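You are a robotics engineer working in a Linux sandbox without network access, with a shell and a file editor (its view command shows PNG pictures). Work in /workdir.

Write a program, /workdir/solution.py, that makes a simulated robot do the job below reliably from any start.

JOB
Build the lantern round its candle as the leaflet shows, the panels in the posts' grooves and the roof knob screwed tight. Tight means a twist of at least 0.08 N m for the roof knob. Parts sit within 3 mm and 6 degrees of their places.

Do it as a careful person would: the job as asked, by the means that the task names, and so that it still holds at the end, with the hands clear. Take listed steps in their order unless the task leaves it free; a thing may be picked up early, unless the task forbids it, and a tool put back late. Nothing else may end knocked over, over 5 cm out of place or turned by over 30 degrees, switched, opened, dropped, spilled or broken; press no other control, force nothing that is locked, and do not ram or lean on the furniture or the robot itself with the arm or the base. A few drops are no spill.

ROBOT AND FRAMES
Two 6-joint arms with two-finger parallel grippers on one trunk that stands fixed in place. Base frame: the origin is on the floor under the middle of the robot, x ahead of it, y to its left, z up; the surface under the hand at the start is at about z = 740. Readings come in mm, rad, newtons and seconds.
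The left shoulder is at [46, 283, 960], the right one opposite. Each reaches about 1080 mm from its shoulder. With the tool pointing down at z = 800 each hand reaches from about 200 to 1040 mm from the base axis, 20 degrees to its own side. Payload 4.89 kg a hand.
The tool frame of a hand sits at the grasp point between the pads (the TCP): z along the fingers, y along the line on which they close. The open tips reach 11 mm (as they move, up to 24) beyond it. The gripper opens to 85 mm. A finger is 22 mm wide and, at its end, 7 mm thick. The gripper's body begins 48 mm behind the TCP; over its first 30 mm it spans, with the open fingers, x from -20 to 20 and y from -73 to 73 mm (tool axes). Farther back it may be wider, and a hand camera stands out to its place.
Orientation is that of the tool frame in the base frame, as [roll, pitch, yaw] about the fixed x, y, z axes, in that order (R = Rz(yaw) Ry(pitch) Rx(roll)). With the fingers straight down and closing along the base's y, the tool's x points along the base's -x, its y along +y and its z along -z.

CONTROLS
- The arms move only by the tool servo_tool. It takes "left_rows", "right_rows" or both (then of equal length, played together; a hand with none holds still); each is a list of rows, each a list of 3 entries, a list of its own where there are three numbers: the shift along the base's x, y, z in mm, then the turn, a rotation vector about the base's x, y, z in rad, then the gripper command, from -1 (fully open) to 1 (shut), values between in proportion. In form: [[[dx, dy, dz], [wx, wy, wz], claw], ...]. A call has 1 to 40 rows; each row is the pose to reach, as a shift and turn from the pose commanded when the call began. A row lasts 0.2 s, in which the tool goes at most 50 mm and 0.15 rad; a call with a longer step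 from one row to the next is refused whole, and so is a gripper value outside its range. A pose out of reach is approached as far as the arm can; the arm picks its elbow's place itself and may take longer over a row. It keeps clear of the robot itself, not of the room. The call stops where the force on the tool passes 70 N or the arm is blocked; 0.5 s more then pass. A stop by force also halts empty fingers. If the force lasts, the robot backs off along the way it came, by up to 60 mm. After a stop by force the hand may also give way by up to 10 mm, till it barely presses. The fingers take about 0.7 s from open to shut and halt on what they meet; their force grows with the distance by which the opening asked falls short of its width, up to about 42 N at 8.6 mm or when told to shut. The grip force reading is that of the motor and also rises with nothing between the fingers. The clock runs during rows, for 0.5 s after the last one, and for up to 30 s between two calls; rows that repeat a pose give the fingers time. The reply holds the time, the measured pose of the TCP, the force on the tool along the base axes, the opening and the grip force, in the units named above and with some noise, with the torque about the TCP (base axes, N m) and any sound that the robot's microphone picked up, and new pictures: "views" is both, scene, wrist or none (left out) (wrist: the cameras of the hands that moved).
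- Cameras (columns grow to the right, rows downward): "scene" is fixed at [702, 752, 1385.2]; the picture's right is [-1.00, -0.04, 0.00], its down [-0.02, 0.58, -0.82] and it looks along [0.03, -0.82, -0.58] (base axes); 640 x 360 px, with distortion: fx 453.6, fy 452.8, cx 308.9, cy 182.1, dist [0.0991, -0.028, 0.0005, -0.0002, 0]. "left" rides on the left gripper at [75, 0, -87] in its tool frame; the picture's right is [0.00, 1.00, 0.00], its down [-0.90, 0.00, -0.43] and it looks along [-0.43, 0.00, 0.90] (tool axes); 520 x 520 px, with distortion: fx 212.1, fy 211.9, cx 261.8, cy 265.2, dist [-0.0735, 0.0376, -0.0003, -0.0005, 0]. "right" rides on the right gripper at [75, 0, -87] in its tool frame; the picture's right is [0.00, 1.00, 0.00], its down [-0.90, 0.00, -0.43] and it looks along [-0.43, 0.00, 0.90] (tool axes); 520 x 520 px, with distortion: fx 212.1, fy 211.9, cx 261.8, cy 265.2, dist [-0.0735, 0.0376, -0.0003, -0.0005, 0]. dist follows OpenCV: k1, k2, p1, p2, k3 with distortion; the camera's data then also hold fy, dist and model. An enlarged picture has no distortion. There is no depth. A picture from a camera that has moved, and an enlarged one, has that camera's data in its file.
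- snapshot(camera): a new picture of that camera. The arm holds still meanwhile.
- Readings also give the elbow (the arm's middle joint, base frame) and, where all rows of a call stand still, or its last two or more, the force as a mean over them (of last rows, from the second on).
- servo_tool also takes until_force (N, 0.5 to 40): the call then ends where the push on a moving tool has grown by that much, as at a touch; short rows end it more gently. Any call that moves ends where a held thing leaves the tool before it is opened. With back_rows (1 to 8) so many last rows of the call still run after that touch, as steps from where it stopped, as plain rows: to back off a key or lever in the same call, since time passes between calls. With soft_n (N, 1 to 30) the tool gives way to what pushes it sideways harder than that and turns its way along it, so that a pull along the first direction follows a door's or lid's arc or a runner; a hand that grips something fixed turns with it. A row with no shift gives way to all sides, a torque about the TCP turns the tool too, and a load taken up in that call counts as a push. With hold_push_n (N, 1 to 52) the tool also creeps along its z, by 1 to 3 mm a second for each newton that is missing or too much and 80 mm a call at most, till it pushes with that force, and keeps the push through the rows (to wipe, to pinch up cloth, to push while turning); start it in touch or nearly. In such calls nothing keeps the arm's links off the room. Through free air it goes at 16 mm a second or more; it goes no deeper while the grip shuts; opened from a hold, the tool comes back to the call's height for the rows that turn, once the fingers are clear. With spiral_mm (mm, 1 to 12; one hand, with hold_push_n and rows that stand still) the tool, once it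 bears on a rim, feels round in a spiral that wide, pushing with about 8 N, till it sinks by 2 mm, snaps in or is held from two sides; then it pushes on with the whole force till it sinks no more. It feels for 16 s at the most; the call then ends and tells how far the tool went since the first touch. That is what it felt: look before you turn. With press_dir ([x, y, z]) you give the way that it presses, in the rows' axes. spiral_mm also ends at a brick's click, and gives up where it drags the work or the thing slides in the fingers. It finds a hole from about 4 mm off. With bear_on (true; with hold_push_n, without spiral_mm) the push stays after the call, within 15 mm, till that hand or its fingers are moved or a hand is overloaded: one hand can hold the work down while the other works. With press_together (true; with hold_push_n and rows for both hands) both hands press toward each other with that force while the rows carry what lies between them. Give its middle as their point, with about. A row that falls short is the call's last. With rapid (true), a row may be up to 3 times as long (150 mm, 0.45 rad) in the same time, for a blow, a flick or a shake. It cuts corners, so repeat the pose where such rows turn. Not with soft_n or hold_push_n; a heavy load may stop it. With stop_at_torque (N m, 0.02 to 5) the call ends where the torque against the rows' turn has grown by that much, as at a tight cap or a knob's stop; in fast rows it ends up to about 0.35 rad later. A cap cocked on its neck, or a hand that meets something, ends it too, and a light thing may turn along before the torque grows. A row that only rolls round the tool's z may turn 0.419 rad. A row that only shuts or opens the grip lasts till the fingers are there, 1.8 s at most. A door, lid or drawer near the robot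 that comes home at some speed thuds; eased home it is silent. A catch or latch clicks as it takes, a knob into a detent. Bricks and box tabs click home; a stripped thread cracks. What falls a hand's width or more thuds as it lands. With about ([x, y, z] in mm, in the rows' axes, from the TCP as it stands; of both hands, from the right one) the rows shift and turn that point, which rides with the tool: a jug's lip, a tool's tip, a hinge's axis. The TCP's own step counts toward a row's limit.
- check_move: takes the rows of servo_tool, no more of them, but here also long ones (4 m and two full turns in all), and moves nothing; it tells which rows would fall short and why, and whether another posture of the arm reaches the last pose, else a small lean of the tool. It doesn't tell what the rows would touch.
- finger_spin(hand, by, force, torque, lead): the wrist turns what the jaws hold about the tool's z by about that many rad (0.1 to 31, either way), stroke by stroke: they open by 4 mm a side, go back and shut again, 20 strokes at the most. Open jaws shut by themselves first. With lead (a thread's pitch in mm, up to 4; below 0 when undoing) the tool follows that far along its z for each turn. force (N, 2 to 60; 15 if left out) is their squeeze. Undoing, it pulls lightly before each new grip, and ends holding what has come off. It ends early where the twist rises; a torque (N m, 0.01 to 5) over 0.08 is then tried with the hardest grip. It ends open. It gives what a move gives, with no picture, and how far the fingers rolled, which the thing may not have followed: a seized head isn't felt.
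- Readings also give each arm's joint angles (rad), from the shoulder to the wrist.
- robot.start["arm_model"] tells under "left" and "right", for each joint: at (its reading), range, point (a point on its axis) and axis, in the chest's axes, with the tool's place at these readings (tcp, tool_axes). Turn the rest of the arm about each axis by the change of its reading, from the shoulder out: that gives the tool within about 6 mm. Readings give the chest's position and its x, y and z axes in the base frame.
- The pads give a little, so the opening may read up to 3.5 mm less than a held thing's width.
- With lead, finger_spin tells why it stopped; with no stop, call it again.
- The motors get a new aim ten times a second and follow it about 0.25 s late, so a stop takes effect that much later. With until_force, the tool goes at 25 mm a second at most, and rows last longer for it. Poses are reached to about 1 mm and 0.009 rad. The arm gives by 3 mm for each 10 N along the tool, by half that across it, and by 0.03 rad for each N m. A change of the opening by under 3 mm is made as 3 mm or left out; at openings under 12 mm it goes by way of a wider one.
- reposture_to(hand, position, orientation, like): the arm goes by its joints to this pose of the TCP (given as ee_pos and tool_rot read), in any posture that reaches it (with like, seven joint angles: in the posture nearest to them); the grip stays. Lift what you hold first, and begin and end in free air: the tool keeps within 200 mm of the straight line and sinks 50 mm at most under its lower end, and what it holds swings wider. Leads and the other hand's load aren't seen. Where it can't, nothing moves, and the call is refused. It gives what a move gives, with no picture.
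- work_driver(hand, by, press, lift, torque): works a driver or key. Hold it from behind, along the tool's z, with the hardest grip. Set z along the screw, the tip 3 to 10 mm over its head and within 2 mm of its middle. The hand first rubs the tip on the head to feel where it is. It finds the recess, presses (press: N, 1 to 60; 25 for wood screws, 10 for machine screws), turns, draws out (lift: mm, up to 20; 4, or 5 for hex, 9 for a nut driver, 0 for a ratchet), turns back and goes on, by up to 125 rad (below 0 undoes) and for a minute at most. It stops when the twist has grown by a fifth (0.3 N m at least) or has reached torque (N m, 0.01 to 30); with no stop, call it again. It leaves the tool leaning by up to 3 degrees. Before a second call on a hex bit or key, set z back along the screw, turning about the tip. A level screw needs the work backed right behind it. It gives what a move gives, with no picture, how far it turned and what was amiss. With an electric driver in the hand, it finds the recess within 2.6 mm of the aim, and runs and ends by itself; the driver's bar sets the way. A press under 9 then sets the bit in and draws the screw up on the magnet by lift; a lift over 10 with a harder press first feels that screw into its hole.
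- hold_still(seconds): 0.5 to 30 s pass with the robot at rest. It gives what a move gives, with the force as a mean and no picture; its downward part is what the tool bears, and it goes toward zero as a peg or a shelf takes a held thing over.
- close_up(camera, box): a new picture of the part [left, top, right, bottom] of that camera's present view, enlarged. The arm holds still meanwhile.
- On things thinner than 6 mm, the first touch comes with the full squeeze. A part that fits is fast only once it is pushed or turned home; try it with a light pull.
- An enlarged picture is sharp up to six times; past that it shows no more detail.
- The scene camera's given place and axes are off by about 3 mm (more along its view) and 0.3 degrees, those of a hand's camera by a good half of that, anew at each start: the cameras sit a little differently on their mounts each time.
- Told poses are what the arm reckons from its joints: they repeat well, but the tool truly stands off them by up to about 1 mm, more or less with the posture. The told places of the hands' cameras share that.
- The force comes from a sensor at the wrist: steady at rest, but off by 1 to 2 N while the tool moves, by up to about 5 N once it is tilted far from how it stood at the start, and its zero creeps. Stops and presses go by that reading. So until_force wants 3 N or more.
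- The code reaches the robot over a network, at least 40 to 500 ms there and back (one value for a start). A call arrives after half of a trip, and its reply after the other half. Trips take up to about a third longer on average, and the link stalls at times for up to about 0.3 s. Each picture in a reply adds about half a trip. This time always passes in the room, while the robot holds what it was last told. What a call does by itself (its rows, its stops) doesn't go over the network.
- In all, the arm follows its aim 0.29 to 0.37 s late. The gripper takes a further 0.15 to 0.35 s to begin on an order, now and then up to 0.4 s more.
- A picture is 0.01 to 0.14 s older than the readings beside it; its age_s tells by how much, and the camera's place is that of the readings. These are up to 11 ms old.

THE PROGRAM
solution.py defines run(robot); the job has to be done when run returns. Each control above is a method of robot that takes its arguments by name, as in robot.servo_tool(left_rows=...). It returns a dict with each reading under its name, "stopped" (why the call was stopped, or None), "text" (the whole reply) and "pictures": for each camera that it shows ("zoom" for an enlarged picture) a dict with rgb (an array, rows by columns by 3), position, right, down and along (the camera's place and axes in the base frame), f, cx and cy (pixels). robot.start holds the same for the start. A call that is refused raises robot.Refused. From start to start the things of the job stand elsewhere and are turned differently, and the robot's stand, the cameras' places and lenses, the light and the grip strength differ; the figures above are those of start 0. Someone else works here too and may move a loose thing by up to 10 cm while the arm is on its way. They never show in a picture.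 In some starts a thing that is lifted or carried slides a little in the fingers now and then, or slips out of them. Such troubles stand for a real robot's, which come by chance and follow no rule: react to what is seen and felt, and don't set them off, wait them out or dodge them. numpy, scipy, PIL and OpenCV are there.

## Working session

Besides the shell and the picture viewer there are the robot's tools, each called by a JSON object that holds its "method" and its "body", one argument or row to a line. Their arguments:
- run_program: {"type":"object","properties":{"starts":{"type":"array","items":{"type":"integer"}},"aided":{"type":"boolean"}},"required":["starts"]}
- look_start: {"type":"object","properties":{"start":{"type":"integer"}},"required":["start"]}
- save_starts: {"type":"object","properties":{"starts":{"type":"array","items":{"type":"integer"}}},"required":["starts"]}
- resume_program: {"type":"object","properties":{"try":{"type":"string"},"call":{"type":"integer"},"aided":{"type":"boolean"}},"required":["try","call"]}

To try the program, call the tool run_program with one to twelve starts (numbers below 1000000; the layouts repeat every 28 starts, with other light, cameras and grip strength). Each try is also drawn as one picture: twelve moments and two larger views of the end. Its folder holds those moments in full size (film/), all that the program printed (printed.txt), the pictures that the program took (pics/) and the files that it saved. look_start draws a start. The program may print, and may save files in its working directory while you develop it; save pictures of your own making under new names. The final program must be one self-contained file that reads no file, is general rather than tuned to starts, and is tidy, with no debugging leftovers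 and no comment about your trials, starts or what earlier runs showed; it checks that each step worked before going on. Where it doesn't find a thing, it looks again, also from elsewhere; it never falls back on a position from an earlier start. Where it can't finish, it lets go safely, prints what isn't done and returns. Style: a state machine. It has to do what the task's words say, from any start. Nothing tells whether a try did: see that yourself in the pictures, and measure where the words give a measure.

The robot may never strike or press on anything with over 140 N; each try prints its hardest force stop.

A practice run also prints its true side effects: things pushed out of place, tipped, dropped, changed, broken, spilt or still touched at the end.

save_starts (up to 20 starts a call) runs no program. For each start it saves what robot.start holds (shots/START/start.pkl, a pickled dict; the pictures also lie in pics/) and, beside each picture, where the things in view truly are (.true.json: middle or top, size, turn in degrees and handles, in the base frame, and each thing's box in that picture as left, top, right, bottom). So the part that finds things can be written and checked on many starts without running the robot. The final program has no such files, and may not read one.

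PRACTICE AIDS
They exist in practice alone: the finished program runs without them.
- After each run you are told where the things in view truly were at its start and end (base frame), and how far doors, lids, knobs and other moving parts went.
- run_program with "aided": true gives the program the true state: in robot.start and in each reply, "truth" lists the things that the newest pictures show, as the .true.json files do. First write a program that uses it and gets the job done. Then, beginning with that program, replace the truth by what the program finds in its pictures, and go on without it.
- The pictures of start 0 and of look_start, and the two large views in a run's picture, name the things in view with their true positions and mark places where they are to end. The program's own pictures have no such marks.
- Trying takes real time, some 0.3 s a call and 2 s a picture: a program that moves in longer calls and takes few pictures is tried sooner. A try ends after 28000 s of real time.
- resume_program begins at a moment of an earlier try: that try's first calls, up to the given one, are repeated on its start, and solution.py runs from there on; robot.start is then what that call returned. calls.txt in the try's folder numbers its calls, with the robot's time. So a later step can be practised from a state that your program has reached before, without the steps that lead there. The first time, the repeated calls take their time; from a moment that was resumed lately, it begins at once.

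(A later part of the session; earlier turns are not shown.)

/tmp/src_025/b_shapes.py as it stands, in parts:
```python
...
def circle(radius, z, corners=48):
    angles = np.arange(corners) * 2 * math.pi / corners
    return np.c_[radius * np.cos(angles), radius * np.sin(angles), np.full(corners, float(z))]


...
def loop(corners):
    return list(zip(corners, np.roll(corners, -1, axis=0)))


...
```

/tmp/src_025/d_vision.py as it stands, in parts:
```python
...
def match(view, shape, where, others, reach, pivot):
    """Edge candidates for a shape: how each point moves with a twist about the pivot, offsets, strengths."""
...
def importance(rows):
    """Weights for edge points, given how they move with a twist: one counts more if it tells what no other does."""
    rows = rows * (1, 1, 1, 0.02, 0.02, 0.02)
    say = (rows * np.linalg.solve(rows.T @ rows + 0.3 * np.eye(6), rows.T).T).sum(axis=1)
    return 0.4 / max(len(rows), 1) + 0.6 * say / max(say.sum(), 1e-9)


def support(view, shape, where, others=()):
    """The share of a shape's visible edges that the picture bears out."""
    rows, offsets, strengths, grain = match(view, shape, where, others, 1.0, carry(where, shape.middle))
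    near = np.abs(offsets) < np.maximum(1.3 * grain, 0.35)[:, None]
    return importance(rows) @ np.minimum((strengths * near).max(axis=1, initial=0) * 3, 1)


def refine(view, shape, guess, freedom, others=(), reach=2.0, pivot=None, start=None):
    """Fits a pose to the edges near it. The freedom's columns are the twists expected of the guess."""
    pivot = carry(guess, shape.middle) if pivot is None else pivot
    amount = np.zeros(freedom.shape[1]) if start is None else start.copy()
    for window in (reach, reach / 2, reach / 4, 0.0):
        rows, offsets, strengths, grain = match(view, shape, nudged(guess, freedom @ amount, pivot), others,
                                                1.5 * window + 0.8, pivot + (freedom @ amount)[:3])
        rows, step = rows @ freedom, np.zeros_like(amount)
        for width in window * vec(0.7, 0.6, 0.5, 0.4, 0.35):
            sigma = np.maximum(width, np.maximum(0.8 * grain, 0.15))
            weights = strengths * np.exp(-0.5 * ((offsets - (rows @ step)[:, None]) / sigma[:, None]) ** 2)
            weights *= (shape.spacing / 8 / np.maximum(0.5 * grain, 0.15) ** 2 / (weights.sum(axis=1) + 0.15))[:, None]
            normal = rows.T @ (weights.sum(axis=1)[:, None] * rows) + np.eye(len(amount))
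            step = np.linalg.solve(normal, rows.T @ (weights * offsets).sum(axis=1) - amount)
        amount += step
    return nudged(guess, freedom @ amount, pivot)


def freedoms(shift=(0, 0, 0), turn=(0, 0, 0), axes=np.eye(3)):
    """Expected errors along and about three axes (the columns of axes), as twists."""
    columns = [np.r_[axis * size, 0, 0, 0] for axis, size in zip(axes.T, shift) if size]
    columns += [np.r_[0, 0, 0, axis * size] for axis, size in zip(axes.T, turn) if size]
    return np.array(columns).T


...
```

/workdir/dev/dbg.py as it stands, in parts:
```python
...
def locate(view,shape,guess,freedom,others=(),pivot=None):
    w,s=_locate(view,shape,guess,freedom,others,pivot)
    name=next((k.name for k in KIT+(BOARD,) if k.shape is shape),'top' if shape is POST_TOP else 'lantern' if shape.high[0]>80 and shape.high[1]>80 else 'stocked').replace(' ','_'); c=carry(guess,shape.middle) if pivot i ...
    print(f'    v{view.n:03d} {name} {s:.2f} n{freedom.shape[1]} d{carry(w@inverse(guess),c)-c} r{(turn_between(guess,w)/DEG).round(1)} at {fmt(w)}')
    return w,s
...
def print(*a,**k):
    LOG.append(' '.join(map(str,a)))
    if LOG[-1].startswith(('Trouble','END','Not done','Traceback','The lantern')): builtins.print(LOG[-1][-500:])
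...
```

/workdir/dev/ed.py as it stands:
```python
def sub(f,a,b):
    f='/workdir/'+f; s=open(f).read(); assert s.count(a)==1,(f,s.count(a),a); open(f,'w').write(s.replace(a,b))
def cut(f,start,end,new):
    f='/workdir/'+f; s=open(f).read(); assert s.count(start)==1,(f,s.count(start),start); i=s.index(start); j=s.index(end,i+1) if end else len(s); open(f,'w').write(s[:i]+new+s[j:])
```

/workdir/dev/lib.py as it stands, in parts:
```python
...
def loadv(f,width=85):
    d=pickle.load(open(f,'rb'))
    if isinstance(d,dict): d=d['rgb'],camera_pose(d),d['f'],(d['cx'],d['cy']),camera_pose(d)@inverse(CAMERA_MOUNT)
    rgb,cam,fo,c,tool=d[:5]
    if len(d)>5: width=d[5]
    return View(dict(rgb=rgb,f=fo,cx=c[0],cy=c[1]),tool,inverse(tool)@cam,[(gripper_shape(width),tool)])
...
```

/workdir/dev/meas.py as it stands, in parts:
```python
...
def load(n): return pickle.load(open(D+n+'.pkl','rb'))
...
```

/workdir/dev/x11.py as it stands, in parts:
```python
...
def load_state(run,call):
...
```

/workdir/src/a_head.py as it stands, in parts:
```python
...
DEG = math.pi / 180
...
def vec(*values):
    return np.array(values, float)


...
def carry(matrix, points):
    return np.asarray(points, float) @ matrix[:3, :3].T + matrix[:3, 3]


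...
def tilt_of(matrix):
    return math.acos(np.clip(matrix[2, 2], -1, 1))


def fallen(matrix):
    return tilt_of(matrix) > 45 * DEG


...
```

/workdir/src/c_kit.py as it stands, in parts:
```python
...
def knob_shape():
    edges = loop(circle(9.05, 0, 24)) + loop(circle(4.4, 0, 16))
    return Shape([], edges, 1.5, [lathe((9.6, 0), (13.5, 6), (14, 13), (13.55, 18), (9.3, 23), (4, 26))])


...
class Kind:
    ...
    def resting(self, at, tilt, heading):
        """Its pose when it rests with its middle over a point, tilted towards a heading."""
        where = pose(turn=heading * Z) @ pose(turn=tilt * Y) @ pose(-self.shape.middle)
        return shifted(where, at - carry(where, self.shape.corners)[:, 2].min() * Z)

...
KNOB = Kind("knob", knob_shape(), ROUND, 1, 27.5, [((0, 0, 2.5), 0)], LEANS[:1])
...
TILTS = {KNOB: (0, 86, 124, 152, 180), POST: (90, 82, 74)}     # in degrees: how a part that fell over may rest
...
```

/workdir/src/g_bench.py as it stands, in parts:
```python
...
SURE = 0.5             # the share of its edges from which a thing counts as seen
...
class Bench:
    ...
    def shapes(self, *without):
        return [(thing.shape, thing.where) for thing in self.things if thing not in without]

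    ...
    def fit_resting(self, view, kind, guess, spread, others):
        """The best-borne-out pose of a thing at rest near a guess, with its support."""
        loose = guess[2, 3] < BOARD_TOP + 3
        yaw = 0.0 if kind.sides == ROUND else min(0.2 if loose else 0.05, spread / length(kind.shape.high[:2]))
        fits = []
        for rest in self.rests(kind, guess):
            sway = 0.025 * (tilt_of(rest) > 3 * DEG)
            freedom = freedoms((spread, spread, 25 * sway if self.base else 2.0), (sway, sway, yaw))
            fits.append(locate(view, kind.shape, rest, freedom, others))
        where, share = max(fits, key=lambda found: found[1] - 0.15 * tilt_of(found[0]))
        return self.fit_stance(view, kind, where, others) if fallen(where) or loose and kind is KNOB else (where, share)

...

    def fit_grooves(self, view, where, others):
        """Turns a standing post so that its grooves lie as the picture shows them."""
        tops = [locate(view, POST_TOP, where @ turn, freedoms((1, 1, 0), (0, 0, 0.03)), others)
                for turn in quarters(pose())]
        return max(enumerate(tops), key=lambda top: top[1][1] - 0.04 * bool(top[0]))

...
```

```bash
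cd /workdir/dev; for f in build.sh dbg.py res.py lib.py x11.py x15.py sim.py ed.py st4.py; do echo "=== $f"; cat $f; done
```

```text
=== build.sh
#!/bin/bash
cd /workdir; cat src/[a-z]_*.py > solution.py; for f in "$@"; do cat dev/$f >> solution.py; done; python3 -m py_compile solution.py
=== dbg.py


# ---- development hooks ----
import pickle, time, traceback, sys
np.set_printoptions(precision=2,suppress=True,linewidth=200)
NPIC=[0]; NCALL=[0]; NOW=[0.0]; T0=time.time()
def fmt(T): return f'{place_of(T)} y{yaw_of(T)/DEG:.1f} t{(T[:2,2]/DEG).round(1)}'
def tp(T):
    y=T[:3,1]; yaw=math.atan2(-y[0],y[1]); R=pose(turn=-yaw*Z)@T
    return f'{place_of(T).round(1)} yaw {yaw/DEG:.0f} lean {math.atan2(R[0,2],-R[2,2])/DEG:.0f}'
def keep(v,name,width=85): pickle.dump((v.rgb.astype('u1'),v.camera,v.f,v.centre,v.tool,width),open(name+'.pkl','wb'))
TRUTH=[None]
NAMES={'lantern base':BASE,'top frame':FRAME,'lantern roof':ROOF,'candle dish':DISH,'pillar candle':CANDLE,'cupola dome':DOME,'roof knob':KNOB,'corner post':POST,'crossed panel':PANEL}
SEEN={}
def true_report(bench):
    T=TRUTH[0]; TRUTH[0]=None
    if not T: return
    T=T['things'] if isinstance(T,dict) else T
    for t in T:
        k=NAMES.get(t['name']); mine=[m for m in bench.things if m.kind is k]
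        if not mine: continue
        m=min(mine,key=lambda m:length(carry(m.where,m.shape.middle)-t['centre'])); d=vec(*t['centre'])-carry(m.where,m.shape.middle)
        dy=0 if k.sides==ROUND else wrap(t['yaw']*DEG-yaw_of(m.where),QUARTER)/DEG
        if any(h.load is m for h in bench.hands) or length(d)>1.6 or abs(dy)>1.6 or abs(t['tilt']-tilt_of(m.where)/DEG)>1.5:
            key=(id(m),tuple(t['centre']),t['tilt'],tuple(d.round()))
            if key not in SEEN: print(f"        TRUE {k.name} {t['centre']} yaw {t['yaw']} tilt {t['tilt']} | off {d.round(1)} {dy:.1f} mine tilt {tilt_of(m.where)/DEG:.1f}")
            SEEN[key]=1
class Counting:
    def __init__(s,robot): s.r=robot; s.start=robot.start; s.Refused=robot.Refused
    def __getattr__(s,name):
        def call(**k):
            NCALL[0]+=1; reply=getattr(s.r,name)(**k); NOW[0]=reply.get('time_s',NOW[0]); TRUTH[0]=reply.get('truth') or TRUTH[0]; return reply
        return call
_read=Hand.read
def read(self,reply):
    _read(self,reply); self.force=vec(*reply[self.side+'_wrist_force']); self.torque=vec(*reply[self.side+'_ft_torque']); self.squeeze=reply[self.side+'_finger_force']
    extra=[l for l in reply['text'].split('\n') if l and not l.startswith(('left_','right_','time_s','chest','left joints','right joints','stops so')) and 'changed by as much as was asked' not in l]
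    if extra: print('      >>',NOW[0],extra)
Hand.read=read
LAST=[None]
def flush(bench):
    if LAST[0] is None: return
    v,n,width=LAST[0]; LAST[0]=None; true_report(bench)
    im=cv2.resize(v.rgb.astype('u1'),None,fx=1.5,fy=1.5,interpolation=cv2.INTER_CUBIC)
    for k,t in enumerate(bench.things):
        if not v.inside(v.project(carry(t.where,t.shape.skin))[0]).any(): continue
        for u,w in v.trace(t.shape,t.where,bench.shapes(t))[1]: cv2.circle(im,(int((1.5*u+.25)*16),int((1.5*w+.25)*16)),11,[(0,255,0),(0,255,255),(255,255,0),(255,0,255)][k%4],-1,cv2.LINE_AA,4)
    cv2.imwrite(f'v{n:03d}.jpg',im[...,::-1],[1,88])
    pickle.dump((v.rgb.astype('u1'),v.camera,v.f,v.centre,v.tool,width,[(t.kind.name,t.where) for t in bench.things]),open(f'v{n:03d}.pkl','wb'))
BENCH=[None]
_look=Hand.look
def look(self,*a,**k):
    flush(BENCH[0]); v=_look(self,*a,**k); NPIC[0]+=1; LAST[0]=v,NPIC[0],self.width; v.n=NPIC[0]; return v
Hand.look=look
_shift=Hand.shift
def shift(self,sh,turn=(0,0,0),step=40.0,**o):
    flush(BENCH[0]); _shift(self,sh,turn,step,**o)
    if o and self.load is not None and sh[2]<0:
        b=BUILDER[0]; g=b.bench.goal(b.seat)
        print(f'      feel {-sh[2]:.1f} {"STOP" if self.stopped else "free"} rel {fmt(inverse(g)@self.load.where)} F{self.force} T{self.torque}')
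    elif o and self.stopped: print('      stop',tp(self.tool),self.force)
Hand.shift=shift
_locate=locate
def locate(view,shape,guess,freedom,others=(),pivot=None):
    w,s=_locate(view,shape,guess,freedom,others,pivot)
    name=next((k.name for k in KIT+(BOARD,) if k.shape is shape),'top' if shape is POST_TOP else 'lantern' if shape.high[0]>80 and shape.high[1]>80 else 'stocked').replace(' ','_'); c=carry(guess,shape.middle) if pivot is None else pivot
    print(f'    v{view.n:03d} {name} {s:.2f} n{freedom.shape[1]} d{carry(w@inverse(guess),c)-c} r{(turn_between(guess,w)/DEG).round(1)} at {fmt(w)}')
    return w,s
_fs=Bench.fit_stance
def fs(self,view,kind,guess,others):
    w,s=_fs(self,view,kind,guess,others); print(f'    v{view.n:03d} stance {s:.2f} tilt {tilt_of(w)/DEG:.0f} heading {math.atan2(w[1,2],w[0,2])/DEG:.0f} middle {carry(w,kind.shape.middle)}'); return w,s
Bench.fit_stance=fs
_cal=Bench.calibrate
def cal(self,hand):
    _cal(self,hand); d=inverse(CAMERA_MOUNT)@hand.mount; print('  calibrated',hand.side,place_of(d),turn_between(np.eye(4),d)/DEG,hand.offset,fmt(self.base.where))
Bench.calibrate=cal
BUILDER=[None]
def snapshot(b):
    B=b.bench; ix=lambda t: B.things.index(t) if t in B.things else None
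    return dict(things=[(t.kind.name,t.where) for t in B.things],lost=[ix(t) for t in B.lost],board=B.board,seats=[ix(s.thing) for s in B.seats],
        hands=[dict({k:v for k,v in vars(h).items() if k not in('robot','load','lens')},load=ix(h.load),lens=dict(h.lens,rgb=np.zeros((520,0)))) for h in B.hands],
        hand=B.hands.index(b.hand),seat=b.seat and B.seats.index(b.seat),part=ix(b.part),
        rest={k:v for k,v in vars(b).items() if k not in('robot','bench','hand','seat','part','plan','shunned','missed') and not callable(v)},plan=b.plan and (b.plan.hold,b.plan.pick_grip,b.plan.place_grip,b.plan.tip,b.plan.depot),npic=NPIC[0],ncall=NCALL[0])
def restore(robot,d):
    hs=[]
    def init(self,robot,side):
        vars(self).update(d['hands'][side=='right']); self.robot=robot
    Hand.__init__=init
    b=Builder(robot); B=b.bench; kinds={k.name:k for k in KIT+(BOARD,)}
    B.things=[Thing(kinds[n],w) for n,w in d['things']]; th=lambda i: None if i is None else B.things[i]
    B.lost=[th(i) for i in d['lost']]; B.board=d['board']; B.room+=[(s,B.board) for s in SURROUNDINGS]
    for s,i in zip(B.seats,d['seats']): s.thing=th(i)
    for h in B.hands: h.load=th(h.load)
    b.hand=None if d['hand'] is None else B.hands[d['hand']]; b.seat=None if d['seat'] is None else B.seats[d['seat']]; b.part=th(d['part']); vars(b).update(d['rest'])
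    if d.get('plan'): b.plan=Plan(0,b.hand,b.part,*(d['plan'] if len(d['plan'])==5 else d['plan'][1:]))
    NPIC[0]=d['npic']; NCALL[0]=d['ncall']
    return b
STATES=[n for n in ('begin','survey','choose','view_seat','sight','pick','bring','sound','enter','lower','tighten','release','inspect','recover','park','give_up','set_down') if hasattr(Builder,n)]
SNAPS={}; STOP_AT=None; RESUME=None
def traced(name,f):
    def state(self):
        flush(self.bench); SNAPS[NCALL[0]]=dict(snapshot(self),state=name) if NCALL[0] not in SNAPS else SNAPS[NCALL[0]]
        if STOP_AT and STOP_AT(self,name): return None
        head=f'[{NCALL[0]} t{NOW[0]:.0f} r{time.time()-T0:.0f}] {name}'
        if name=='view_seat': print('='*20,self.part.kind.name,self.hand.side,tp(self.part.where@self.plan.place_grip),'->',tp(self.bench.goal(self.seat)@self.plan.place_grip))
        if name=='sight' and self.plan.depot is not None: print('='*20,self.part.kind.name,'REGRIP',self.hand.side,round(self.plan.cost),tp(self.part.where@self.plan.place_grip),'->',tp(self.plan.depot@self.plan.place_grip),'tilt',round(tilt_of(self.part.where)/DEG),round(tilt_of(self.plan.depot)/DEG))
        print(head)
        try: return f(self)
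        except Trouble: raise
        except Exception: print(traceback.format_exc()); raise
    state.__name__=name
    return state
for n in STATES: setattr(Builder,n,traced(n,getattr(Builder,n)))
import builtins
LOG=[]
def print(*a,**k):
    LOG.append(' '.join(map(str,a)))
    if LOG[-1].startswith(('Trouble','END','Not done','Traceback','The lantern')): builtins.print(LOG[-1][-500:])
def run(robot):
    robot=Counting(robot)
    b=restore(robot,RESUME) if RESUME else Builder(robot)
    if RESUME: b.begin=getattr(b,RESUME['state'])
    BUILDER[0]=b; BENCH[0]=b.bench
    try: b.run()
    except Exception: print(traceback.format_exc())
    flush(b.bench); pickle.dump(SNAPS,open('snaps.pkl','wb'))
    print('END',NCALL[0],'calls',NPIC[0],'pics',f't{NOW[0]:.0f} r{time.time()-T0:.0f}','built',len(b.bench.built))
    open('log.txt','w').write('\n'.join(LOG)+'\n')
=== res.py
import sys,pickle,base64
S=pickle.load(open(f'/workdir/runs/{sys.argv[1]}/snaps.pkl','rb')); d=S[int(sys.argv[2])]; print(d['state'])
open('/workdir/dev/_res.py','w').write('import base64\nRESUME=pickle.loads(base64.b64decode(%r))\n'%base64.b64encode(pickle.dumps(d)))
=== lib.py
import sys,pickle,glob,time,os,json
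exec(''.join(open(f).read() for f in sorted(glob.glob('/workdir/src/[a-z]_*.py'))))
np.set_printoptions(precision=2,suppress=True,linewidth=190)
def loadv(f,width=85):
    d=pickle.load(open(f,'rb'))
    if isinstance(d,dict): d=d['rgb'],camera_pose(d),d['f'],(d['cx'],d['cy']),camera_pose(d)@inverse(CAMERA_MOUNT)
    rgb,cam,fo,c,tool=d[:5]
    if len(d)>5: width=d[5]
    return View(dict(rgb=rgb,f=fo,cx=c[0],cy=c[1]),tool,inverse(tool)@cam,[(gripper_shape(width),tool)])
def drawv(view,items,name,k=1.5):
    im=cv2.resize(view.rgb.astype('u1'),None,fx=k,fy=k,interpolation=cv2.INTER_CUBIC)
    for j,(sh,w) in enumerate(items):
        for u,v in view.trace(sh,w,[i for i in items if i[1] is not w])[1]: cv2.circle(im,(int((k*u+k/2-.5)*16),int((k*v+k/2-.5)*16)),12,[(0,255,0),(0,255,255),(255,255,0),(255,0,255)][j%4],-1,cv2.LINE_AA,4)
    cv2.imwrite(name,im[...,::-1])
def line(v,W,a,b,thr=6,tag=''):
    from scipy.ndimage import gaussian_filter1d as g1
    from scipy.signal import find_peaks
    a=vec(*a);b=vec(*b);L=np.linalg.norm(b-a);P=a+np.arange(0,L,.05)[:,None]*(b-a)/L
    val=lookup(cv2.GaussianBlur(v.image,(0,0),.8),v.project(carry(W,P))[0])
    g=np.linalg.norm(g1(val,3,axis=0,order=1),axis=1)*20;k,_=find_peaks(g,prominence=thr);ax=np.argmax(abs(b-a))
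    print(tag,'xyz'[ax],' '.join(f'{P[i,ax]:.2f}({g[i]:.0f})' for i in k))
def fmt(T): return f'{place_of(T)} yaw {yaw_of(T)/DEG:.2f} tilt {T[:2,2]/DEG}'
class FakeRobot:
    class Refused(Exception): pass
    def __init__(s,n): s.start=pickle.load(open(f'/workdir/shots/{n}/start.pkl','rb'))
NAMES={'lantern base':BASE,'top frame':FRAME,'lantern roof':ROOF,'candle dish':DISH,'pillar candle':CANDLE,'cupola dome':DOME,'roof knob':KNOB,'corner post':POST,'crossed panel':PANEL,'lantern work board':BOARD}
def true_things(n):
    th={}
    for c in ['scene','left','right']:
        for t in json.load(open(f'/workdir/shots/{n}/pics/000_{c}.true.json'))['things']:
            if t['name'] in NAMES: th[(t['name'],tuple(t['centre']))]=t
    fr=[t for t in th.values() if t['name']=='top frame'][0]['centre']; b=vec(fr[0]+57,fr[1]-192,0)
    out=[Thing(BOARD,pose(b+(10,0,749))),Thing(BASE,pose(b+(0,0,749)))]
    out+=[Thing(POST,pose(b+(x,y,753),w*DEG*Z)) for x,y,w in[(77,162,180),(77,228,-90),(143,162,-90),(143,228,0)]]
    out+=[Thing(PANEL,pose(b+(x,365,753),QUARTER*Z)) for x in(-5,45,95,145)]
    for t in th.values():
        k=NAMES[t['name']]
        if k in(BOARD,BASE,POST,PANEL): continue
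        w=pose((*t['centre'][:2],749),wrap(t['yaw']*DEG,QUARTER)*Z)
        if t['tilt']: w=pose(t['centre'],t['tilt']*DEG*Y)@pose(-8*Z)
        out.append(Thing(k,w))
    return out
=== x11.py
from lib import *
def load_state(run,call):
    S=pickle.load(open(f'/workdir/runs/{run}/snaps.pkl','rb')); d=S[call]
    def init(self,robot,side): vars(self).update(d['hands'][side=='right']); self.robot=robot
    Hand.__init__=init
    b=Builder(None); B=b.bench; kinds={k.name:k for k in KIT+(BOARD,)}
    B.things=[Thing(kinds[n],w) for n,w in d['things']]; th=lambda i: None if i is None else B.things[i]
    B.lost=[th(i) for i in d['lost']]; B.board=d['board']; B.room+=[(s,B.board) for s in SURROUNDINGS]
    for s,i in zip(B.seats,d['seats']): s.thing=th(i)
    for h in B.hands: h.load=th(h.load)
    b.hand=B.hands[d['hand']]; b.seat=None if d['seat'] is None else B.seats[d['seat']]; b.part=th(d['part']); vars(b).update(d['rest'])
    if d.get('plan'): b.plan=Plan(0,b.hand,b.part,*(d['plan'] if len(d['plan'])==5 else d['plan'][1:]))
    return b
def tp(T):
    y=T[:3,1]; yaw=math.atan2(-y[0],y[1]); R=pose(turn=-yaw*Z)@T
    return f'{place_of(T).round(1)} yaw {yaw/DEG:.0f} lean {math.atan2(R[0,2],-R[2,2])/DEG:.0f}'
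if __name__=='__main__':
  for call in 597,821:
    b=load_state('026_start109',call); h=b.hand; h.width=44.5
    g=raised(h,b.part.where@b.plan.place_grip,KNOB.rise); print(tp(h.aimed),tp(g))
    obs=b.bench.obstacles(h)
    print(risk(h,np.array([shifted(g,z*Z) for z in range(-35,260,15)]),obs).round())
    for sh,w in obs:
        r=risk(h,np.array([shifted(g,z*Z) for z in range(-35,260,15)]),[(sh,w)])
        if r.max()>9: print(place_of(w),r.round())
    try: print([(tp(a),r) for a,r in route(h,g,obs)])
    except NoWay as e: print(e)
=== x15.py
from x11 import *
b=load_state('026_start119',503); B=b.bench; knob=[t for t in B.things if t.kind is KNOB][0]
truth={177:(878,-491,180),179:(763,-450,86),180:(763,-450,86),182:(762,-452,0),183:(762,-452,0),185:(758,-439,86),186:(758,-439,86),188:(754,-460,86),189:(754,-460,86),191:(761,-447,124),192:(761,-447,124),194:(759,-449,152),195:(759,-449,152),197:(758,-450,180),198:(758,-450,180),200:(760,-449,152)}
for n,(x,y,t) in truth.items():
    v=loadv(f'/workdir/runs/027_start119/v{n}.pkl',44); t0=time.time(); out=[]
    for g in pose((x+1,y-1,749)),KNOB.resting(vec(x-1,y+1,749),86*DEG,2.0),KNOB.resting(vec(x-1,y+1,749),math.pi,2.0):
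        w,s=B.fit_resting(v,KNOB,g,4.0,B.shapes(knob)); out.append(f'{s:.2f} tilt {tilt_of(w)/DEG:3.0f} h {math.atan2(w[1,2],w[0,2])/DEG:4.0f} {(carry(w,13*Z)-(x,y,762)).round(1)}')
    print(n,t,' | '.join(out),f'{(time.time()-t0)/3:.1f}s')
for run,ns,c in ('026_start119',(174,176,178,180),(878,-492)),('026_start109',(225,228,230,232),(717.5,-298)):
  for n in ns:
    v=loadv(f'/workdir/runs/{run}/v{n}.pkl'); w,s=B.fit_resting(v,KNOB,pose((*c,749)),4.0,B.shapes(knob)); print(run,n,f'{s:.2f} tilt {tilt_of(w)/DEG:3.0f}',round(v.f))
=== sim.py
from lib import *
import lib
class Kin(FakeRobot):
    def __init__(s,n):
        super().__init__(n); s.r=dict(s.start); s.calls=0; s.pics=0; s.b=None; s.worst=(99,''); s.tilt=(0,'')
    def servo_tool(s,until_force=None,**k):
        (key,rows),=k.items(); side=key[:-5]; s.calls+=1
        prev=np.zeros(6)
        for a,w,c in rows:
            cur=np.r_[a,w]; assert length((cur-prev)[:3])<=50 and length((cur-prev)[3:])<=.15; prev=cur
        a,w,c=rows[-1]; r=s.r; r['stopped']=None; a=vec(*a)
        h=[h for h in s.b.bench.hands if h.side==side][0]
        if until_force and h.load and a[2]<0:
            floor=s.b.seat.depth*(s.now=='sound')
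            if s.b.height()+a[2]<floor: a[2]=floor-s.b.height(); r['stopped']='touch'
        if h.load and s.now!='pick':
            sl=h.posture(shifted(tipped(h.tool,w),a)[None])[0][0]; s.worst=min(s.worst,(round(sl),s.now+h.load.kind.name)); s.tilt=max(s.tilt,(round(tilt_of(h.load.where)/DEG),s.now+h.load.kind.name))
        r[side+'_ee_pos']=r[side+'_ee_pos']+a
        r[side+'_tool_rot']=(Rotation.from_rotvec(w)*Rotation.from_euler('xyz',r[side+'_tool_rot'])).as_euler('xyz')
        r[side+'_grip_width']=s.b.part.kind.width if c==1 else (1-c)/2*85
        return dict(r)
    def finger_spin(s,**k): s.r['text']='torque asked for'; s.r['stopped']=None; s.r[k['hand']+'_grip_width']=36; return dict(s.r)
class V: pass
def look(self,*a,**k):
    self.robot.pics+=1; v=V(); v.tool=self.tool; v.camera=self.tool@self.mount; return v
Hand.look=look
Bench.measure=Bench.measure_lantern=lambda *a,**k:True
Bench.measure_load=Bench.check=lambda *a,**k:None
Bench.fit_resting=lambda s,v,k,g,*a:(g,1.0)
V.trace=lambda *a:[[]]
Bench.search=lambda self,hand,view,sure: setattr(self,'things',self.things+[t for t in self.truth if t not in self.things and (t.where[1,3]>self.base.where[1,3]+60)==(hand.sign>0)])
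def calibrate(self,hand):
    top=self.base.where@pose(30*Z)
    for yaw,lean in (0,-15),(0,15),(-90*hand.sign,0),(80*hand.sign,-30):
        self.face(hand,carry(top,square(82,0)),hand.aiming(tool_pose(Z,yaw*DEG,lean*DEG),place_of(top),300),BOARD_TOP+160,self.built)
        if VERB: print('   cal',hand.side,tp(hand.tool))
    hand.calibrated=True
Bench.calibrate=calibrate
def tp(T):
    y=T[:3,1]; yaw=math.atan2(-y[0],y[1]); R=pose(turn=-yaw*Z)@T
    return f'{place_of(T).round().astype(int)} yaw {yaw/DEG:.0f} lean {math.atan2(R[0,2],-R[2,2])/DEG:.0f}'
VERB=os.environ.get('V')
_route=route
def route(hand,goal,obs):
    t=time.time(); r=_route(hand,goal,obs)
    if VERB=='2': print('      route',hand.side,[(tp(a),round(float(b),1)) for a,b in r],f'{time.time()-t:.1f}s')
    return r
lib.route=route
def simulate(n):
    r=Kin(n); b=r.b=Builder(r); bench=b.bench; T=true_things(n)
    bench.truth=T+[Thing(POST_RACK,shifted(T[1].where,(110,195,0))),Thing(PANEL_RACK,shifted(T[1].where,(70,365,0)))]
    def fb():
        h=bench.hands[1]; bench.take_up(h); bench.travel(h,tool_pose((800,-200,1085)))
        bench.board=T[0].where; bench.seats[0].thing=T[1]; bench.things+=T[:2]; bench.room+=[(s,bench.board) for s in SURROUNDINGS]; bench.take_up(h)
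    bench.find_board=fb
    state=b.begin; t0=time.time(); out=[]
    while state:
        name=r.now=state.__name__
        try: state=state()
        except Trouble as e: print(n,'TROUBLE in',name,b.part and b.part.kind.name,e); break
        if name=='choose' and state==b.view_seat:
            h=b.hand; a=b.part.where@b.plan.place_grip; g=bench.goal(b.seat)@b.plan.place_grip
            rk=risk(h,np.array([a,g]),bench.room+bench.shapes(b.part),b.part.kind.opening); sl=h.posture(np.array([a,g,shifted(bench.goal(b.seat),3*Z)@entries(b.seat,b.plan.place_grip)[0][0]@b.plan.place_grip]))[0]
            out.append(f'{b.part.kind.name[:2]}:{h.side[0]}{rk.max():.0f}/{sl.min():.0f}'+(f"L{tp(g).split()[-1]}" if abs(int(tp(g).split()[-1]))>20 else '')+'T'*int(b.plan.tip.any()))
            if VERB: print(b.part.kind.name,h.side,tp(a),'->',tp(g),rk,sl)
        if VERB and name in('view_seat','sight','survey'): print('   ',name,tp((b.hand or bench.hands[1]).tool))
    print(n,r.worst,r.tilt,' '.join(out),flush=True)
for n in sys.argv[1:]: simulate(int(n))
=== ed.py
def sub(f,a,b):
    f='/workdir/'+f; s=open(f).read(); assert s.count(a)==1,(f,s.count(a),a); open(f,'w').write(s.replace(a,b))
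def cut(f,start,end,new):
    f='/workdir/'+f; s=open(f).read(); assert s.count(start)==1,(f,s.count(start),start); i=s.index(start); j=s.index(end,i+1) if end else len(s); open(f,'w').write(s[:i]+new+s[j:])
=== st4.py
import sys,re,glob,numpy as np
for run in sorted(sum([glob.glob('/workdir/runs/'+a) for a in sys.argv[1:]],[])):
    L=open(run+'/log.txt').read().split('\n'); st=None; out=[]; cur=None; fits={}
    def close():
        for (n,s),g in fits.items():
            k=int(np.argmax([x[0]-h for x,h in zip(g,(0,.05,.05,.12))]))
            if k or g[k][0]<.7: cur.append(f'<{s[0]}{n}:c{k} {g[0][0]:.2f}>{g[k][0]:.2f} r{np.linalg.norm(g[k][1]):.0f}>')
        fits.clear()
    for l in L:
        if l.startswith('===='): name=l.split()[1]; cur=['|'+name[:3]]; out.append(cur); first=None
        if l.startswith('['):
            if cur: close()
            st=l.split()[-1]; first=None
            if st in('recover','put_back'): cur.append(st.upper())
        m=re.match(r'    v(\d+) (\S+) (\S+) n(\d) d\[(.*?)\] r\[(.*?)\]',l)
        if m and cur and m[2].startswith(name) and st in('pick','bring','sound','enter','lower') and not (m[2]=='top' and name!='top'):
            first=first or m[1]
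            if st!='pick' or m[1]!=first: fits.setdefault((m[1],st),[]).append((float(m[3]),np.array(m[6].split(),float)))
        m=re.match(r' +feel (\S+) (\S)\S+ rel \[(.*?)\]',l)
        if m:
            close(); z=float(m[3].split()[2]); depth={'pos':18,'pan':122,'kno':3.6}.get(name[:3],0)
            if st=='sound' and m[2]=='S' and abs(z-depth)>1.0: cur.append(f'snd{z-depth:.1f}')
            if st=='enter' and m[2]=='S' and z>2.2: cur.append(f'P{z:.0f}')
            if st=='lower' and m[2]=='S' and abs(z)>1.2: cur.append(f'L{z:.1f}')
    print(run[-11:],' '.join(' '.join(c) for c in out if len(c)>1))
```

```bash
cd /workdir/dev; python3 x15.py; cat mont.py; R=/workdir/runs/027_start119; python3 - <<'E'
import pickle,cv2,numpy as np
ims=[]
for n in (177,179,180,182,183,185,186,188,189,191,192,194,195,197,198,200):
    d=pickle.load(open(f'/workdir/runs/027_start119/v{n}.pkl','rb')); im=cv2.resize(d[0],(300,300),interpolation=cv2.INTER_AREA); cv2.putText(im,str(n),(5,20),0,.6,(255,0,0),2); ims.append(im)
cv2.imwrite('/workdir/pics/m1.png',np.vstack([np.hstack(ims[i:i+4]) for i in range(0,16,4)])[...,::-1])
E
```

```text
177 180 0.84 tilt 180 h    6 [-0.9 -1.1  0. ] | 0.87 tilt 180 h  111 [ 1.1 -1.  -1.1] | 0.97 tilt 179 h -179 [-1.6 -1.1  0.2] 2.1s
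179 86 0.87 tilt  86 h -122 [-0.4 -0.4  1. ] | 0.87 tilt  86 h -122 [-0.4 -0.4  1. ] | 0.87 tilt  86 h -122 [-0.4 -0.4  1. ] 2.0s
180 86 1.00 tilt  86 h -122 [-0.3 -0.9  1. ] | 0.85 tilt 124 h -126 [-1.2 -2.1  0.7] | 0.85 tilt 124 h -125 [-1.1 -2.1  0.7] 1.8s
182 0 1.00 tilt   0 h    0 [ 0.3 -0.1  0. ] | 1.00 tilt   0 h    0 [ 0.2 -0.3 -1. ] | 1.00 tilt   0 h    0 [ 0.2 -0.2 -0.8] 1.7s
183 0 0.87 tilt   0 h    0 [0.4 0.2 0. ] | 0.84 tilt  86 h -125 [-1.4 -2.5  0.8] | 0.72 tilt 124 h -121 [-1.  -2.1 -0.3] 1.4s
185 86 0.87 tilt  86 h   70 [ 0.1 -0.3  1. ] | 0.87 tilt  86 h   70 [ 0.1 -0.3  1. ] | 0.87 tilt  86 h   70 [ 0.1 -0.3  1. ] 1.5s
186 86 0.82 tilt  86 h   71 [-0.3 -0.9  1. ] | 0.81 tilt  86 h   71 [-0.3 -0.9  1. ] | 0.81 tilt  86 h   71 [-0.3 -0.9  1. ] 1.5s
188 86 0.93 tilt  86 h   67 [-0.7 -0.2  1. ] | 0.89 tilt  86 h   66 [-0.7 -0.2  0.9] | 0.89 tilt  86 h   66 [-0.7 -0.2  1. ] 1.4s
189 86 0.84 tilt  86 h   66 [-0.8 -0.7  1. ] | 0.77 tilt  86 h -114 [-1.7 -2.7  1. ] | 0.80 tilt  86 h   65 [-0.6 -0.5  0.9] 1.4s
191 124 0.95 tilt  86 h -117 [-1.4 -2.5  1. ] | 0.95 tilt  86 h -118 [-1.4 -2.5  1. ] | 0.96 tilt  86 h -111 [-1.4 -2.5  1. ] 1.6s
192 124 0.94 tilt 124 h   65 [-0.9 -1.1  1. ] | 0.94 tilt 124 h   65 [-0.9 -1.1  1. ] | 0.94 tilt 124 h   65 [-0.5 -0.4 -0. ] 1.4s
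194 152 0.84 tilt 152 h   65 [-0.  -0.9  0.4] | 0.84 tilt 152 h   65 [-0.  -0.9  0.4] | 0.84 tilt 152 h   65 [-0.  -0.8  0.2] 1.7s
195 152 0.87 tilt 152 h   65 [ 0.2 -1.   0.4] | 0.87 tilt 152 h   65 [ 0.3 -0.9  0.1] | 0.88 tilt 152 h   65 [ 0.5 -0.4 -0.6] 1.8s
197 180 0.93 tilt 180 h    1 [-0.5 -0.2  0. ] | 0.93 tilt 180 h  113 [-0.5 -0.2  0. ] | 0.93 tilt 180 h   93 [-0.5 -0.3  0.4] 1.8s
198 180 0.92 tilt 180 h   -2 [-0.6 -0.1  0. ] | 0.93 tilt 180 h  112 [-0.6 -0.1  0. ] | 0.93 tilt 180 h -115 [-0.6 -0.2  0. ] 1.8s
200 152 0.86 tilt 152 h -118 [-0.  -1.1  0.4] | 0.86 tilt 152 h -118 [-0.  -1.1  0.4] | 0.86 tilt 152 h -118 [-0.  -1.1  0.4] 1.9s
026_start119 174 0.88 tilt  86 473
026_start119 176 0.90 tilt 180 1247
026_start119 178 1.00 tilt 180 1254
026_start119 180 0.92 tilt 180 1257
026_start109 225 0.91 tilt  86 475
026_start109 228 0.94 tilt 180 1199
026_start109 230 0.96 tilt 180 1251
026_start109 232 0.88 tilt 180 1258
import sys
from PIL import Image, ImageDraw
def mont(files,out,cols=3,size=None):
    ims=[Image.open(f).convert('RGB') for f in files]
    if size: ims=[i.resize((size,int(size*i.height/i.width)),Image.LANCZOS) for i in ims]
    w=max(i.width for i in ims);h=max(i.height for i in ims)
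    W=Image.new('RGB',(w*min(cols,len(ims)),h*((len(ims)+cols-1)//cols)))
    for k,(i,f) in enumerate(zip(ims,files)):
        ImageDraw.Draw(i).text((3,3),f.split('/')[-1][:-4],fill=(0,255,0)); W.paste(i,((k%cols)*w,(k//cols)*h))
    W.save(out)
if __name__=='__main__':
    mont(sys.argv[4:],'/workdir/pics/'+sys.argv[1]+'.png',int(sys.argv[2]),int(sys.argv[3]) or None)
```

View /workdir/pics/m1.png

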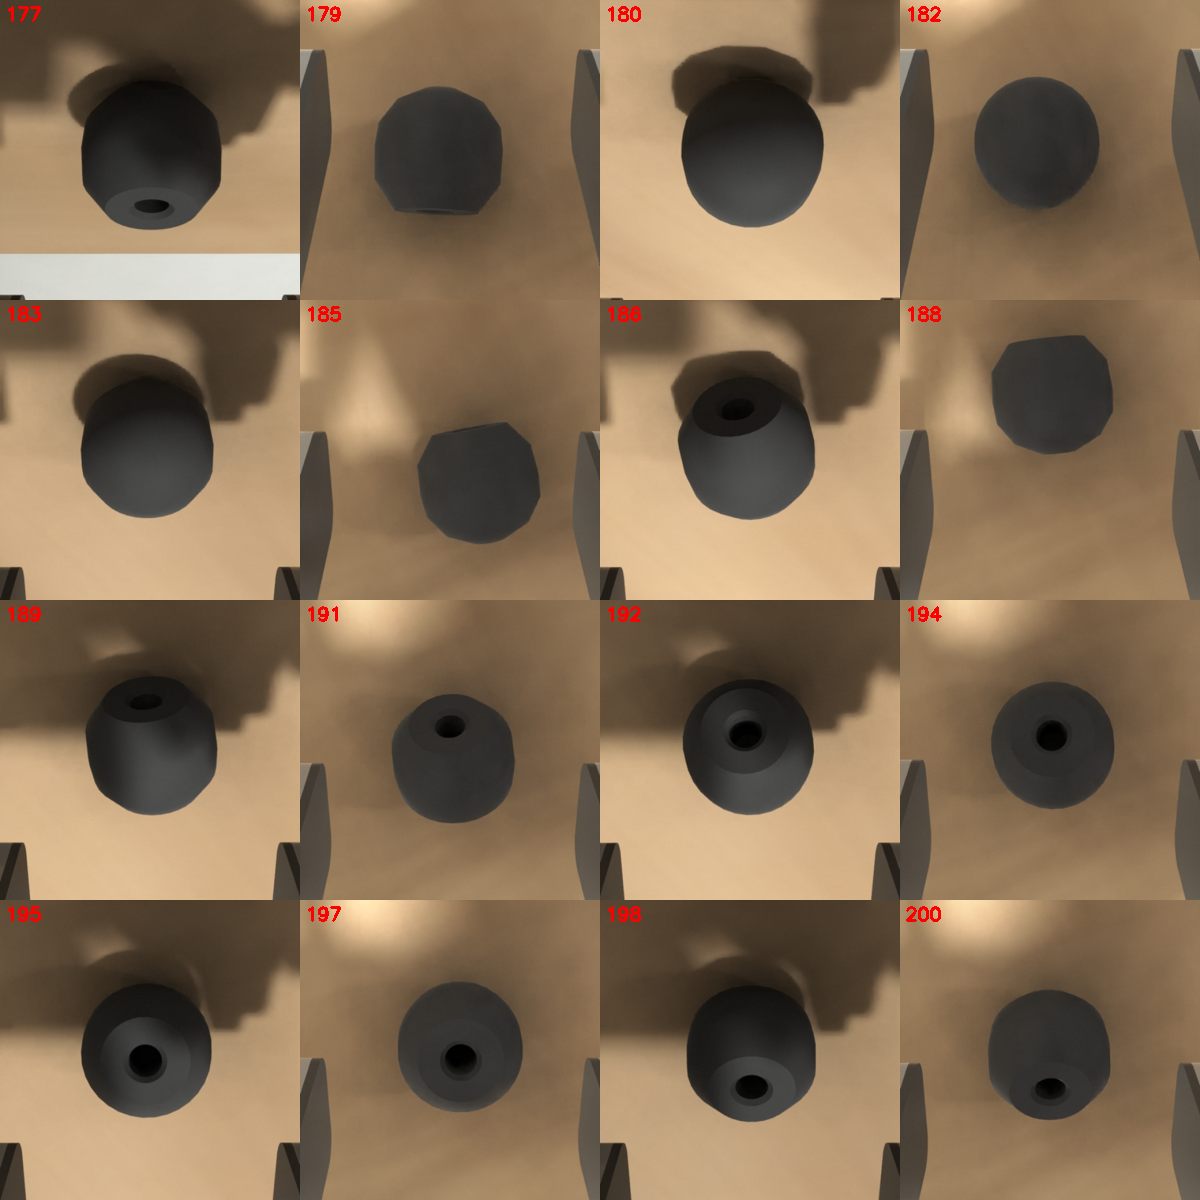

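```bash
cd /workdir/dev; python3 - <<'E'
from ed import *
sub('src/c_kit.py','edges = loop(circle(9.05, 0, 24)) + loop(circle(4.4, 0, 16))','edges = loop(circle(9.05, 0, 24)) + loop(circle(3.25, 0.3, 32))')
cut('src/d_vision.py','def support(view','def refine(','''def evidence(view, shape, where, others):
    """For each visible edge point of a shape: how far the picture bears it out, and how it moves with a twist."""
    rows, offsets, strengths, grain = match(view, shape, where, others, 1.0, carry(where, shape.middle))
    near = np.abs(offsets) < np.maximum(1.3 * grain, 0.35)[:, None]
    return np.minimum((strengths * near).max(axis=1, initial=0) * 3, 1), rows


def support(view, shape, where, others=()):
    """The share of a shape's visible edges that the picture bears out."""
    shares, rows = evidence(view, shape, where, others)
    return importance(rows) @ shares


''')
cut('src/g_bench.py','        fits = []\n        for rest in [guess] + rests:','    def fit_grooves','''        fits = [refine(view, shape, rest, freedoms((2, 2, 0), (0, 0, 0.2)), others, 2.5) for rest in [guess] + rests]
        scores = [(evidence(view, shape, where, others)[0] - SURE - 0.05 * bool(k)).sum() for k, where in enumerate(fits)]
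        return fits[np.argmax(scores)], support(view, shape, fits[np.argmax(scores)], others)

''')
sub('src/g_bench.py','sway = 0.025 * (tilt_of(rest) > 3 * DEG)','sway = 0.025 * (3 * DEG < tilt_of(rest) and not fallen(rest))')
E
python3 x15.py
```

```text
177 180 0.98 tilt 180 h    2 [-1.3 -1.1  0. ] | 0.99 tilt 180 h  116 [-1.4 -1.1  0. ] | 0.99 tilt 180 h  114 [-1.4 -1.1  0. ] 1.7s
179 86 0.91 tilt  86 h -123 [-0.5 -0.4  1. ] | 0.89 tilt  86 h -122 [-0.4 -0.4  1. ] | 0.91 tilt  86 h -122 [-0.4 -0.4  1. ] 1.3s
180 86 1.00 tilt  86 h -122 [-0.3 -0.9  1. ] | 1.00 tilt  86 h -122 [-0.4 -0.9  1. ] | 1.00 tilt  86 h -122 [-0.4 -0.9  1. ] 1.7s
182 0 1.00 tilt   0 h    0 [ 0.3 -0.1  0. ] | 1.00 tilt   0 h    0 [ 0.3 -0.1  0. ] | 1.00 tilt   0 h    0 [ 0.3 -0.1  0. ] 1.9s
183 0 0.87 tilt   0 h    0 [0.4 0.2 0. ] | 0.82 tilt  86 h -125 [-1.5 -2.7  1. ] | 0.82 tilt  86 h -125 [-1.5 -2.7  1. ] 2.0s
185 86 0.88 tilt  86 h   70 [ 0.1 -0.3  1. ] | 0.89 tilt  86 h   70 [ 0.1 -0.3  1. ] | 0.89 tilt  86 h   70 [ 0.1 -0.3  1. ] 2.2s
186 86 0.98 tilt  86 h   70 [-0.2 -0.6  1. ] | 0.98 tilt  86 h   71 [-0.2 -0.6  1. ] | 0.98 tilt  86 h   71 [-0.2 -0.6  1. ] 2.3s
188 86 0.92 tilt  86 h   67 [-0.7 -0.2  1. ] | 0.90 tilt  86 h   66 [-0.7 -0.2  1. ] | 0.90 tilt  86 h   66 [-0.7 -0.2  1. ] 2.2s
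189 86 0.99 tilt  86 h   66 [-0.7 -0.4  1. ] | 0.77 tilt  86 h -114 [-1.7 -2.7  1. ] | 0.99 tilt  86 h   66 [-0.7 -0.5  1. ] 1.9s
191 124 0.89 tilt 124 h   65 [-0.5 -0.5  1. ] | 0.89 tilt 124 h   65 [-0.5 -0.5  1. ] | 0.89 tilt 124 h   65 [-0.5 -0.5  1. ] 1.7s
192 124 0.93 tilt 124 h   65 [-0.9 -1.1  1. ] | 0.92 tilt 124 h   65 [-0.9 -1.1  1. ] | 0.93 tilt 124 h   65 [-0.9 -1.1  1. ] 2.3s
194 152 0.86 tilt 152 h   65 [-0.  -0.8  0.4] | 0.86 tilt 152 h   65 [-0.  -0.8  0.4] | 0.86 tilt 152 h   65 [-0.  -0.8  0.4] 2.2s
195 152 0.92 tilt 152 h   65 [ 0.2 -1.1  0.4] | 0.92 tilt 152 h   65 [ 0.2 -1.1  0.4] | 0.92 tilt 152 h   65 [ 0.2 -1.1  0.4] 2.0s
197 180 0.94 tilt 180 h    1 [-0.5 -0.2  0. ] | 0.95 tilt 180 h  113 [-0.5 -0.2  0. ] | 0.95 tilt 180 h  113 [-0.5 -0.2  0. ] 1.9s
198 180 0.98 tilt 180 h   -1 [-0.6 -0.3  0. ] | 0.97 tilt 180 h  113 [-0.6 -0.3  0. ] | 0.98 tilt 180 h  116 [-0.6 -0.3  0. ] 1.8s
200 152 0.92 tilt 152 h -118 [-0.1 -1.2  0.4] | 0.92 tilt 152 h -118 [-0.1 -1.2  0.4] | 0.92 tilt 152 h -118 [-0.1 -1.2  0.4] 2.1s
026_start119 174 0.88 tilt  86 473
026_start119 176 0.94 tilt 180 1247
026_start119 178 0.95 tilt 180 1254
026_start119 180 0.93 tilt 180 1257
026_start109 225 0.86 tilt 180 475
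026_start109 228 0.99 tilt 180 1199
026_start109 230 0.98 tilt 180 1251
026_start109 232 0.89 tilt 180 1258
```

```bash
cd /workdir/dev; cat > x16.py <<'E'
from x11 import *
b=load_state('026_start119',503); B=b.bench; knob=[t for t in B.things if t.kind is KNOB][0]
for n,(x,y) in (183,(762,-452)),(189,(754,-460)):
    view=loadv(f'/workdir/runs/027_start119/v{n}.pkl',44); others=B.shapes(knob); kind=KNOB; shape=KNOB.shape
    guess,s=locate(view,shape,KNOB.resting(vec(x-1,y+1,749),86*DEG,2.0),freedoms((4,4,0)),others)
    at = np.r_[carry(guess, shape.middle)[:2], 749]; print(at-(x,y,749),s)
    rests = [kind.resting(at, tilt * DEG, math.atan2(guess[1, 2], guess[0, 2]) + k * 2 * math.pi / 12) for tilt in TILTS[kind] for k in range(12 if 0 < tilt < 180 else 1)]
    out=[]
    for r in [guess]+rests:
        w=refine(view, shape, r, freedoms((2, 2, 0), (0, 0, 0.2)), others, 2.5); e=evidence(view,shape,w,others)[0]
        out.append((round((e-.5).sum(),1),len(e),round(tilt_of(w)/DEG),round(math.atan2(w[1,2],w[0,2])/DEG),tuple((carry(w,13*Z)-(x,y,762)).round(1).tolist())))
    for o in sorted(out)[::-1][:6]+[out[1]]: print(n,o)
E
python3 x16.py
```

```text
[-1.54 -0.87  0.  ] 0.465291114652527
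183 (np.float32(27.1), 84, 86, -125, (-1.5, -2.7, 1.0))
183 (np.float32(25.0), 86, 86, -103, (-0.7, -3.0, 1.0))
183 (np.float32(24.5), 71, 0, 0, (0.4, 0.3, 0.0))
183 (np.float32(21.7), 110, 86, -31, (0.2, -1.7, 1.0))
183 (np.float32(19.7), 110, 86, 154, (-1.1, -0.9, 1.0))
183 (np.float32(18.3), 109, 86, -30, (0.1, -1.6, 1.0))
183 (np.float32(24.5), 71, 0, 0, (0.4, 0.3, 0.0))
[-1.51 -0.4   0.  ] 0.4112699161169067
189 (np.float32(25.4), 92, 86, -114, (-1.7, -2.7, 1.0))
189 (np.float32(22.8), 110, 86, -28, (-1.2, -3.0, 1.0))
189 (np.float32(21.4), 92, 86, -108, (-1.8, -3.1, 1.0))
189 (np.float32(17.1), 109, 124, -121, (-2.3, -3.4, 1.0))
189 (np.float32(17.0), 112, 86, 167, (-2.6, -1.4, 1.0))
189 (np.float32(15.6), 111, 124, -98, (-1.7, -3.6, 1.0))
189 (np.float32(10.7), 74, 0, 0, (-0.9, -0.8, 0.0))
```

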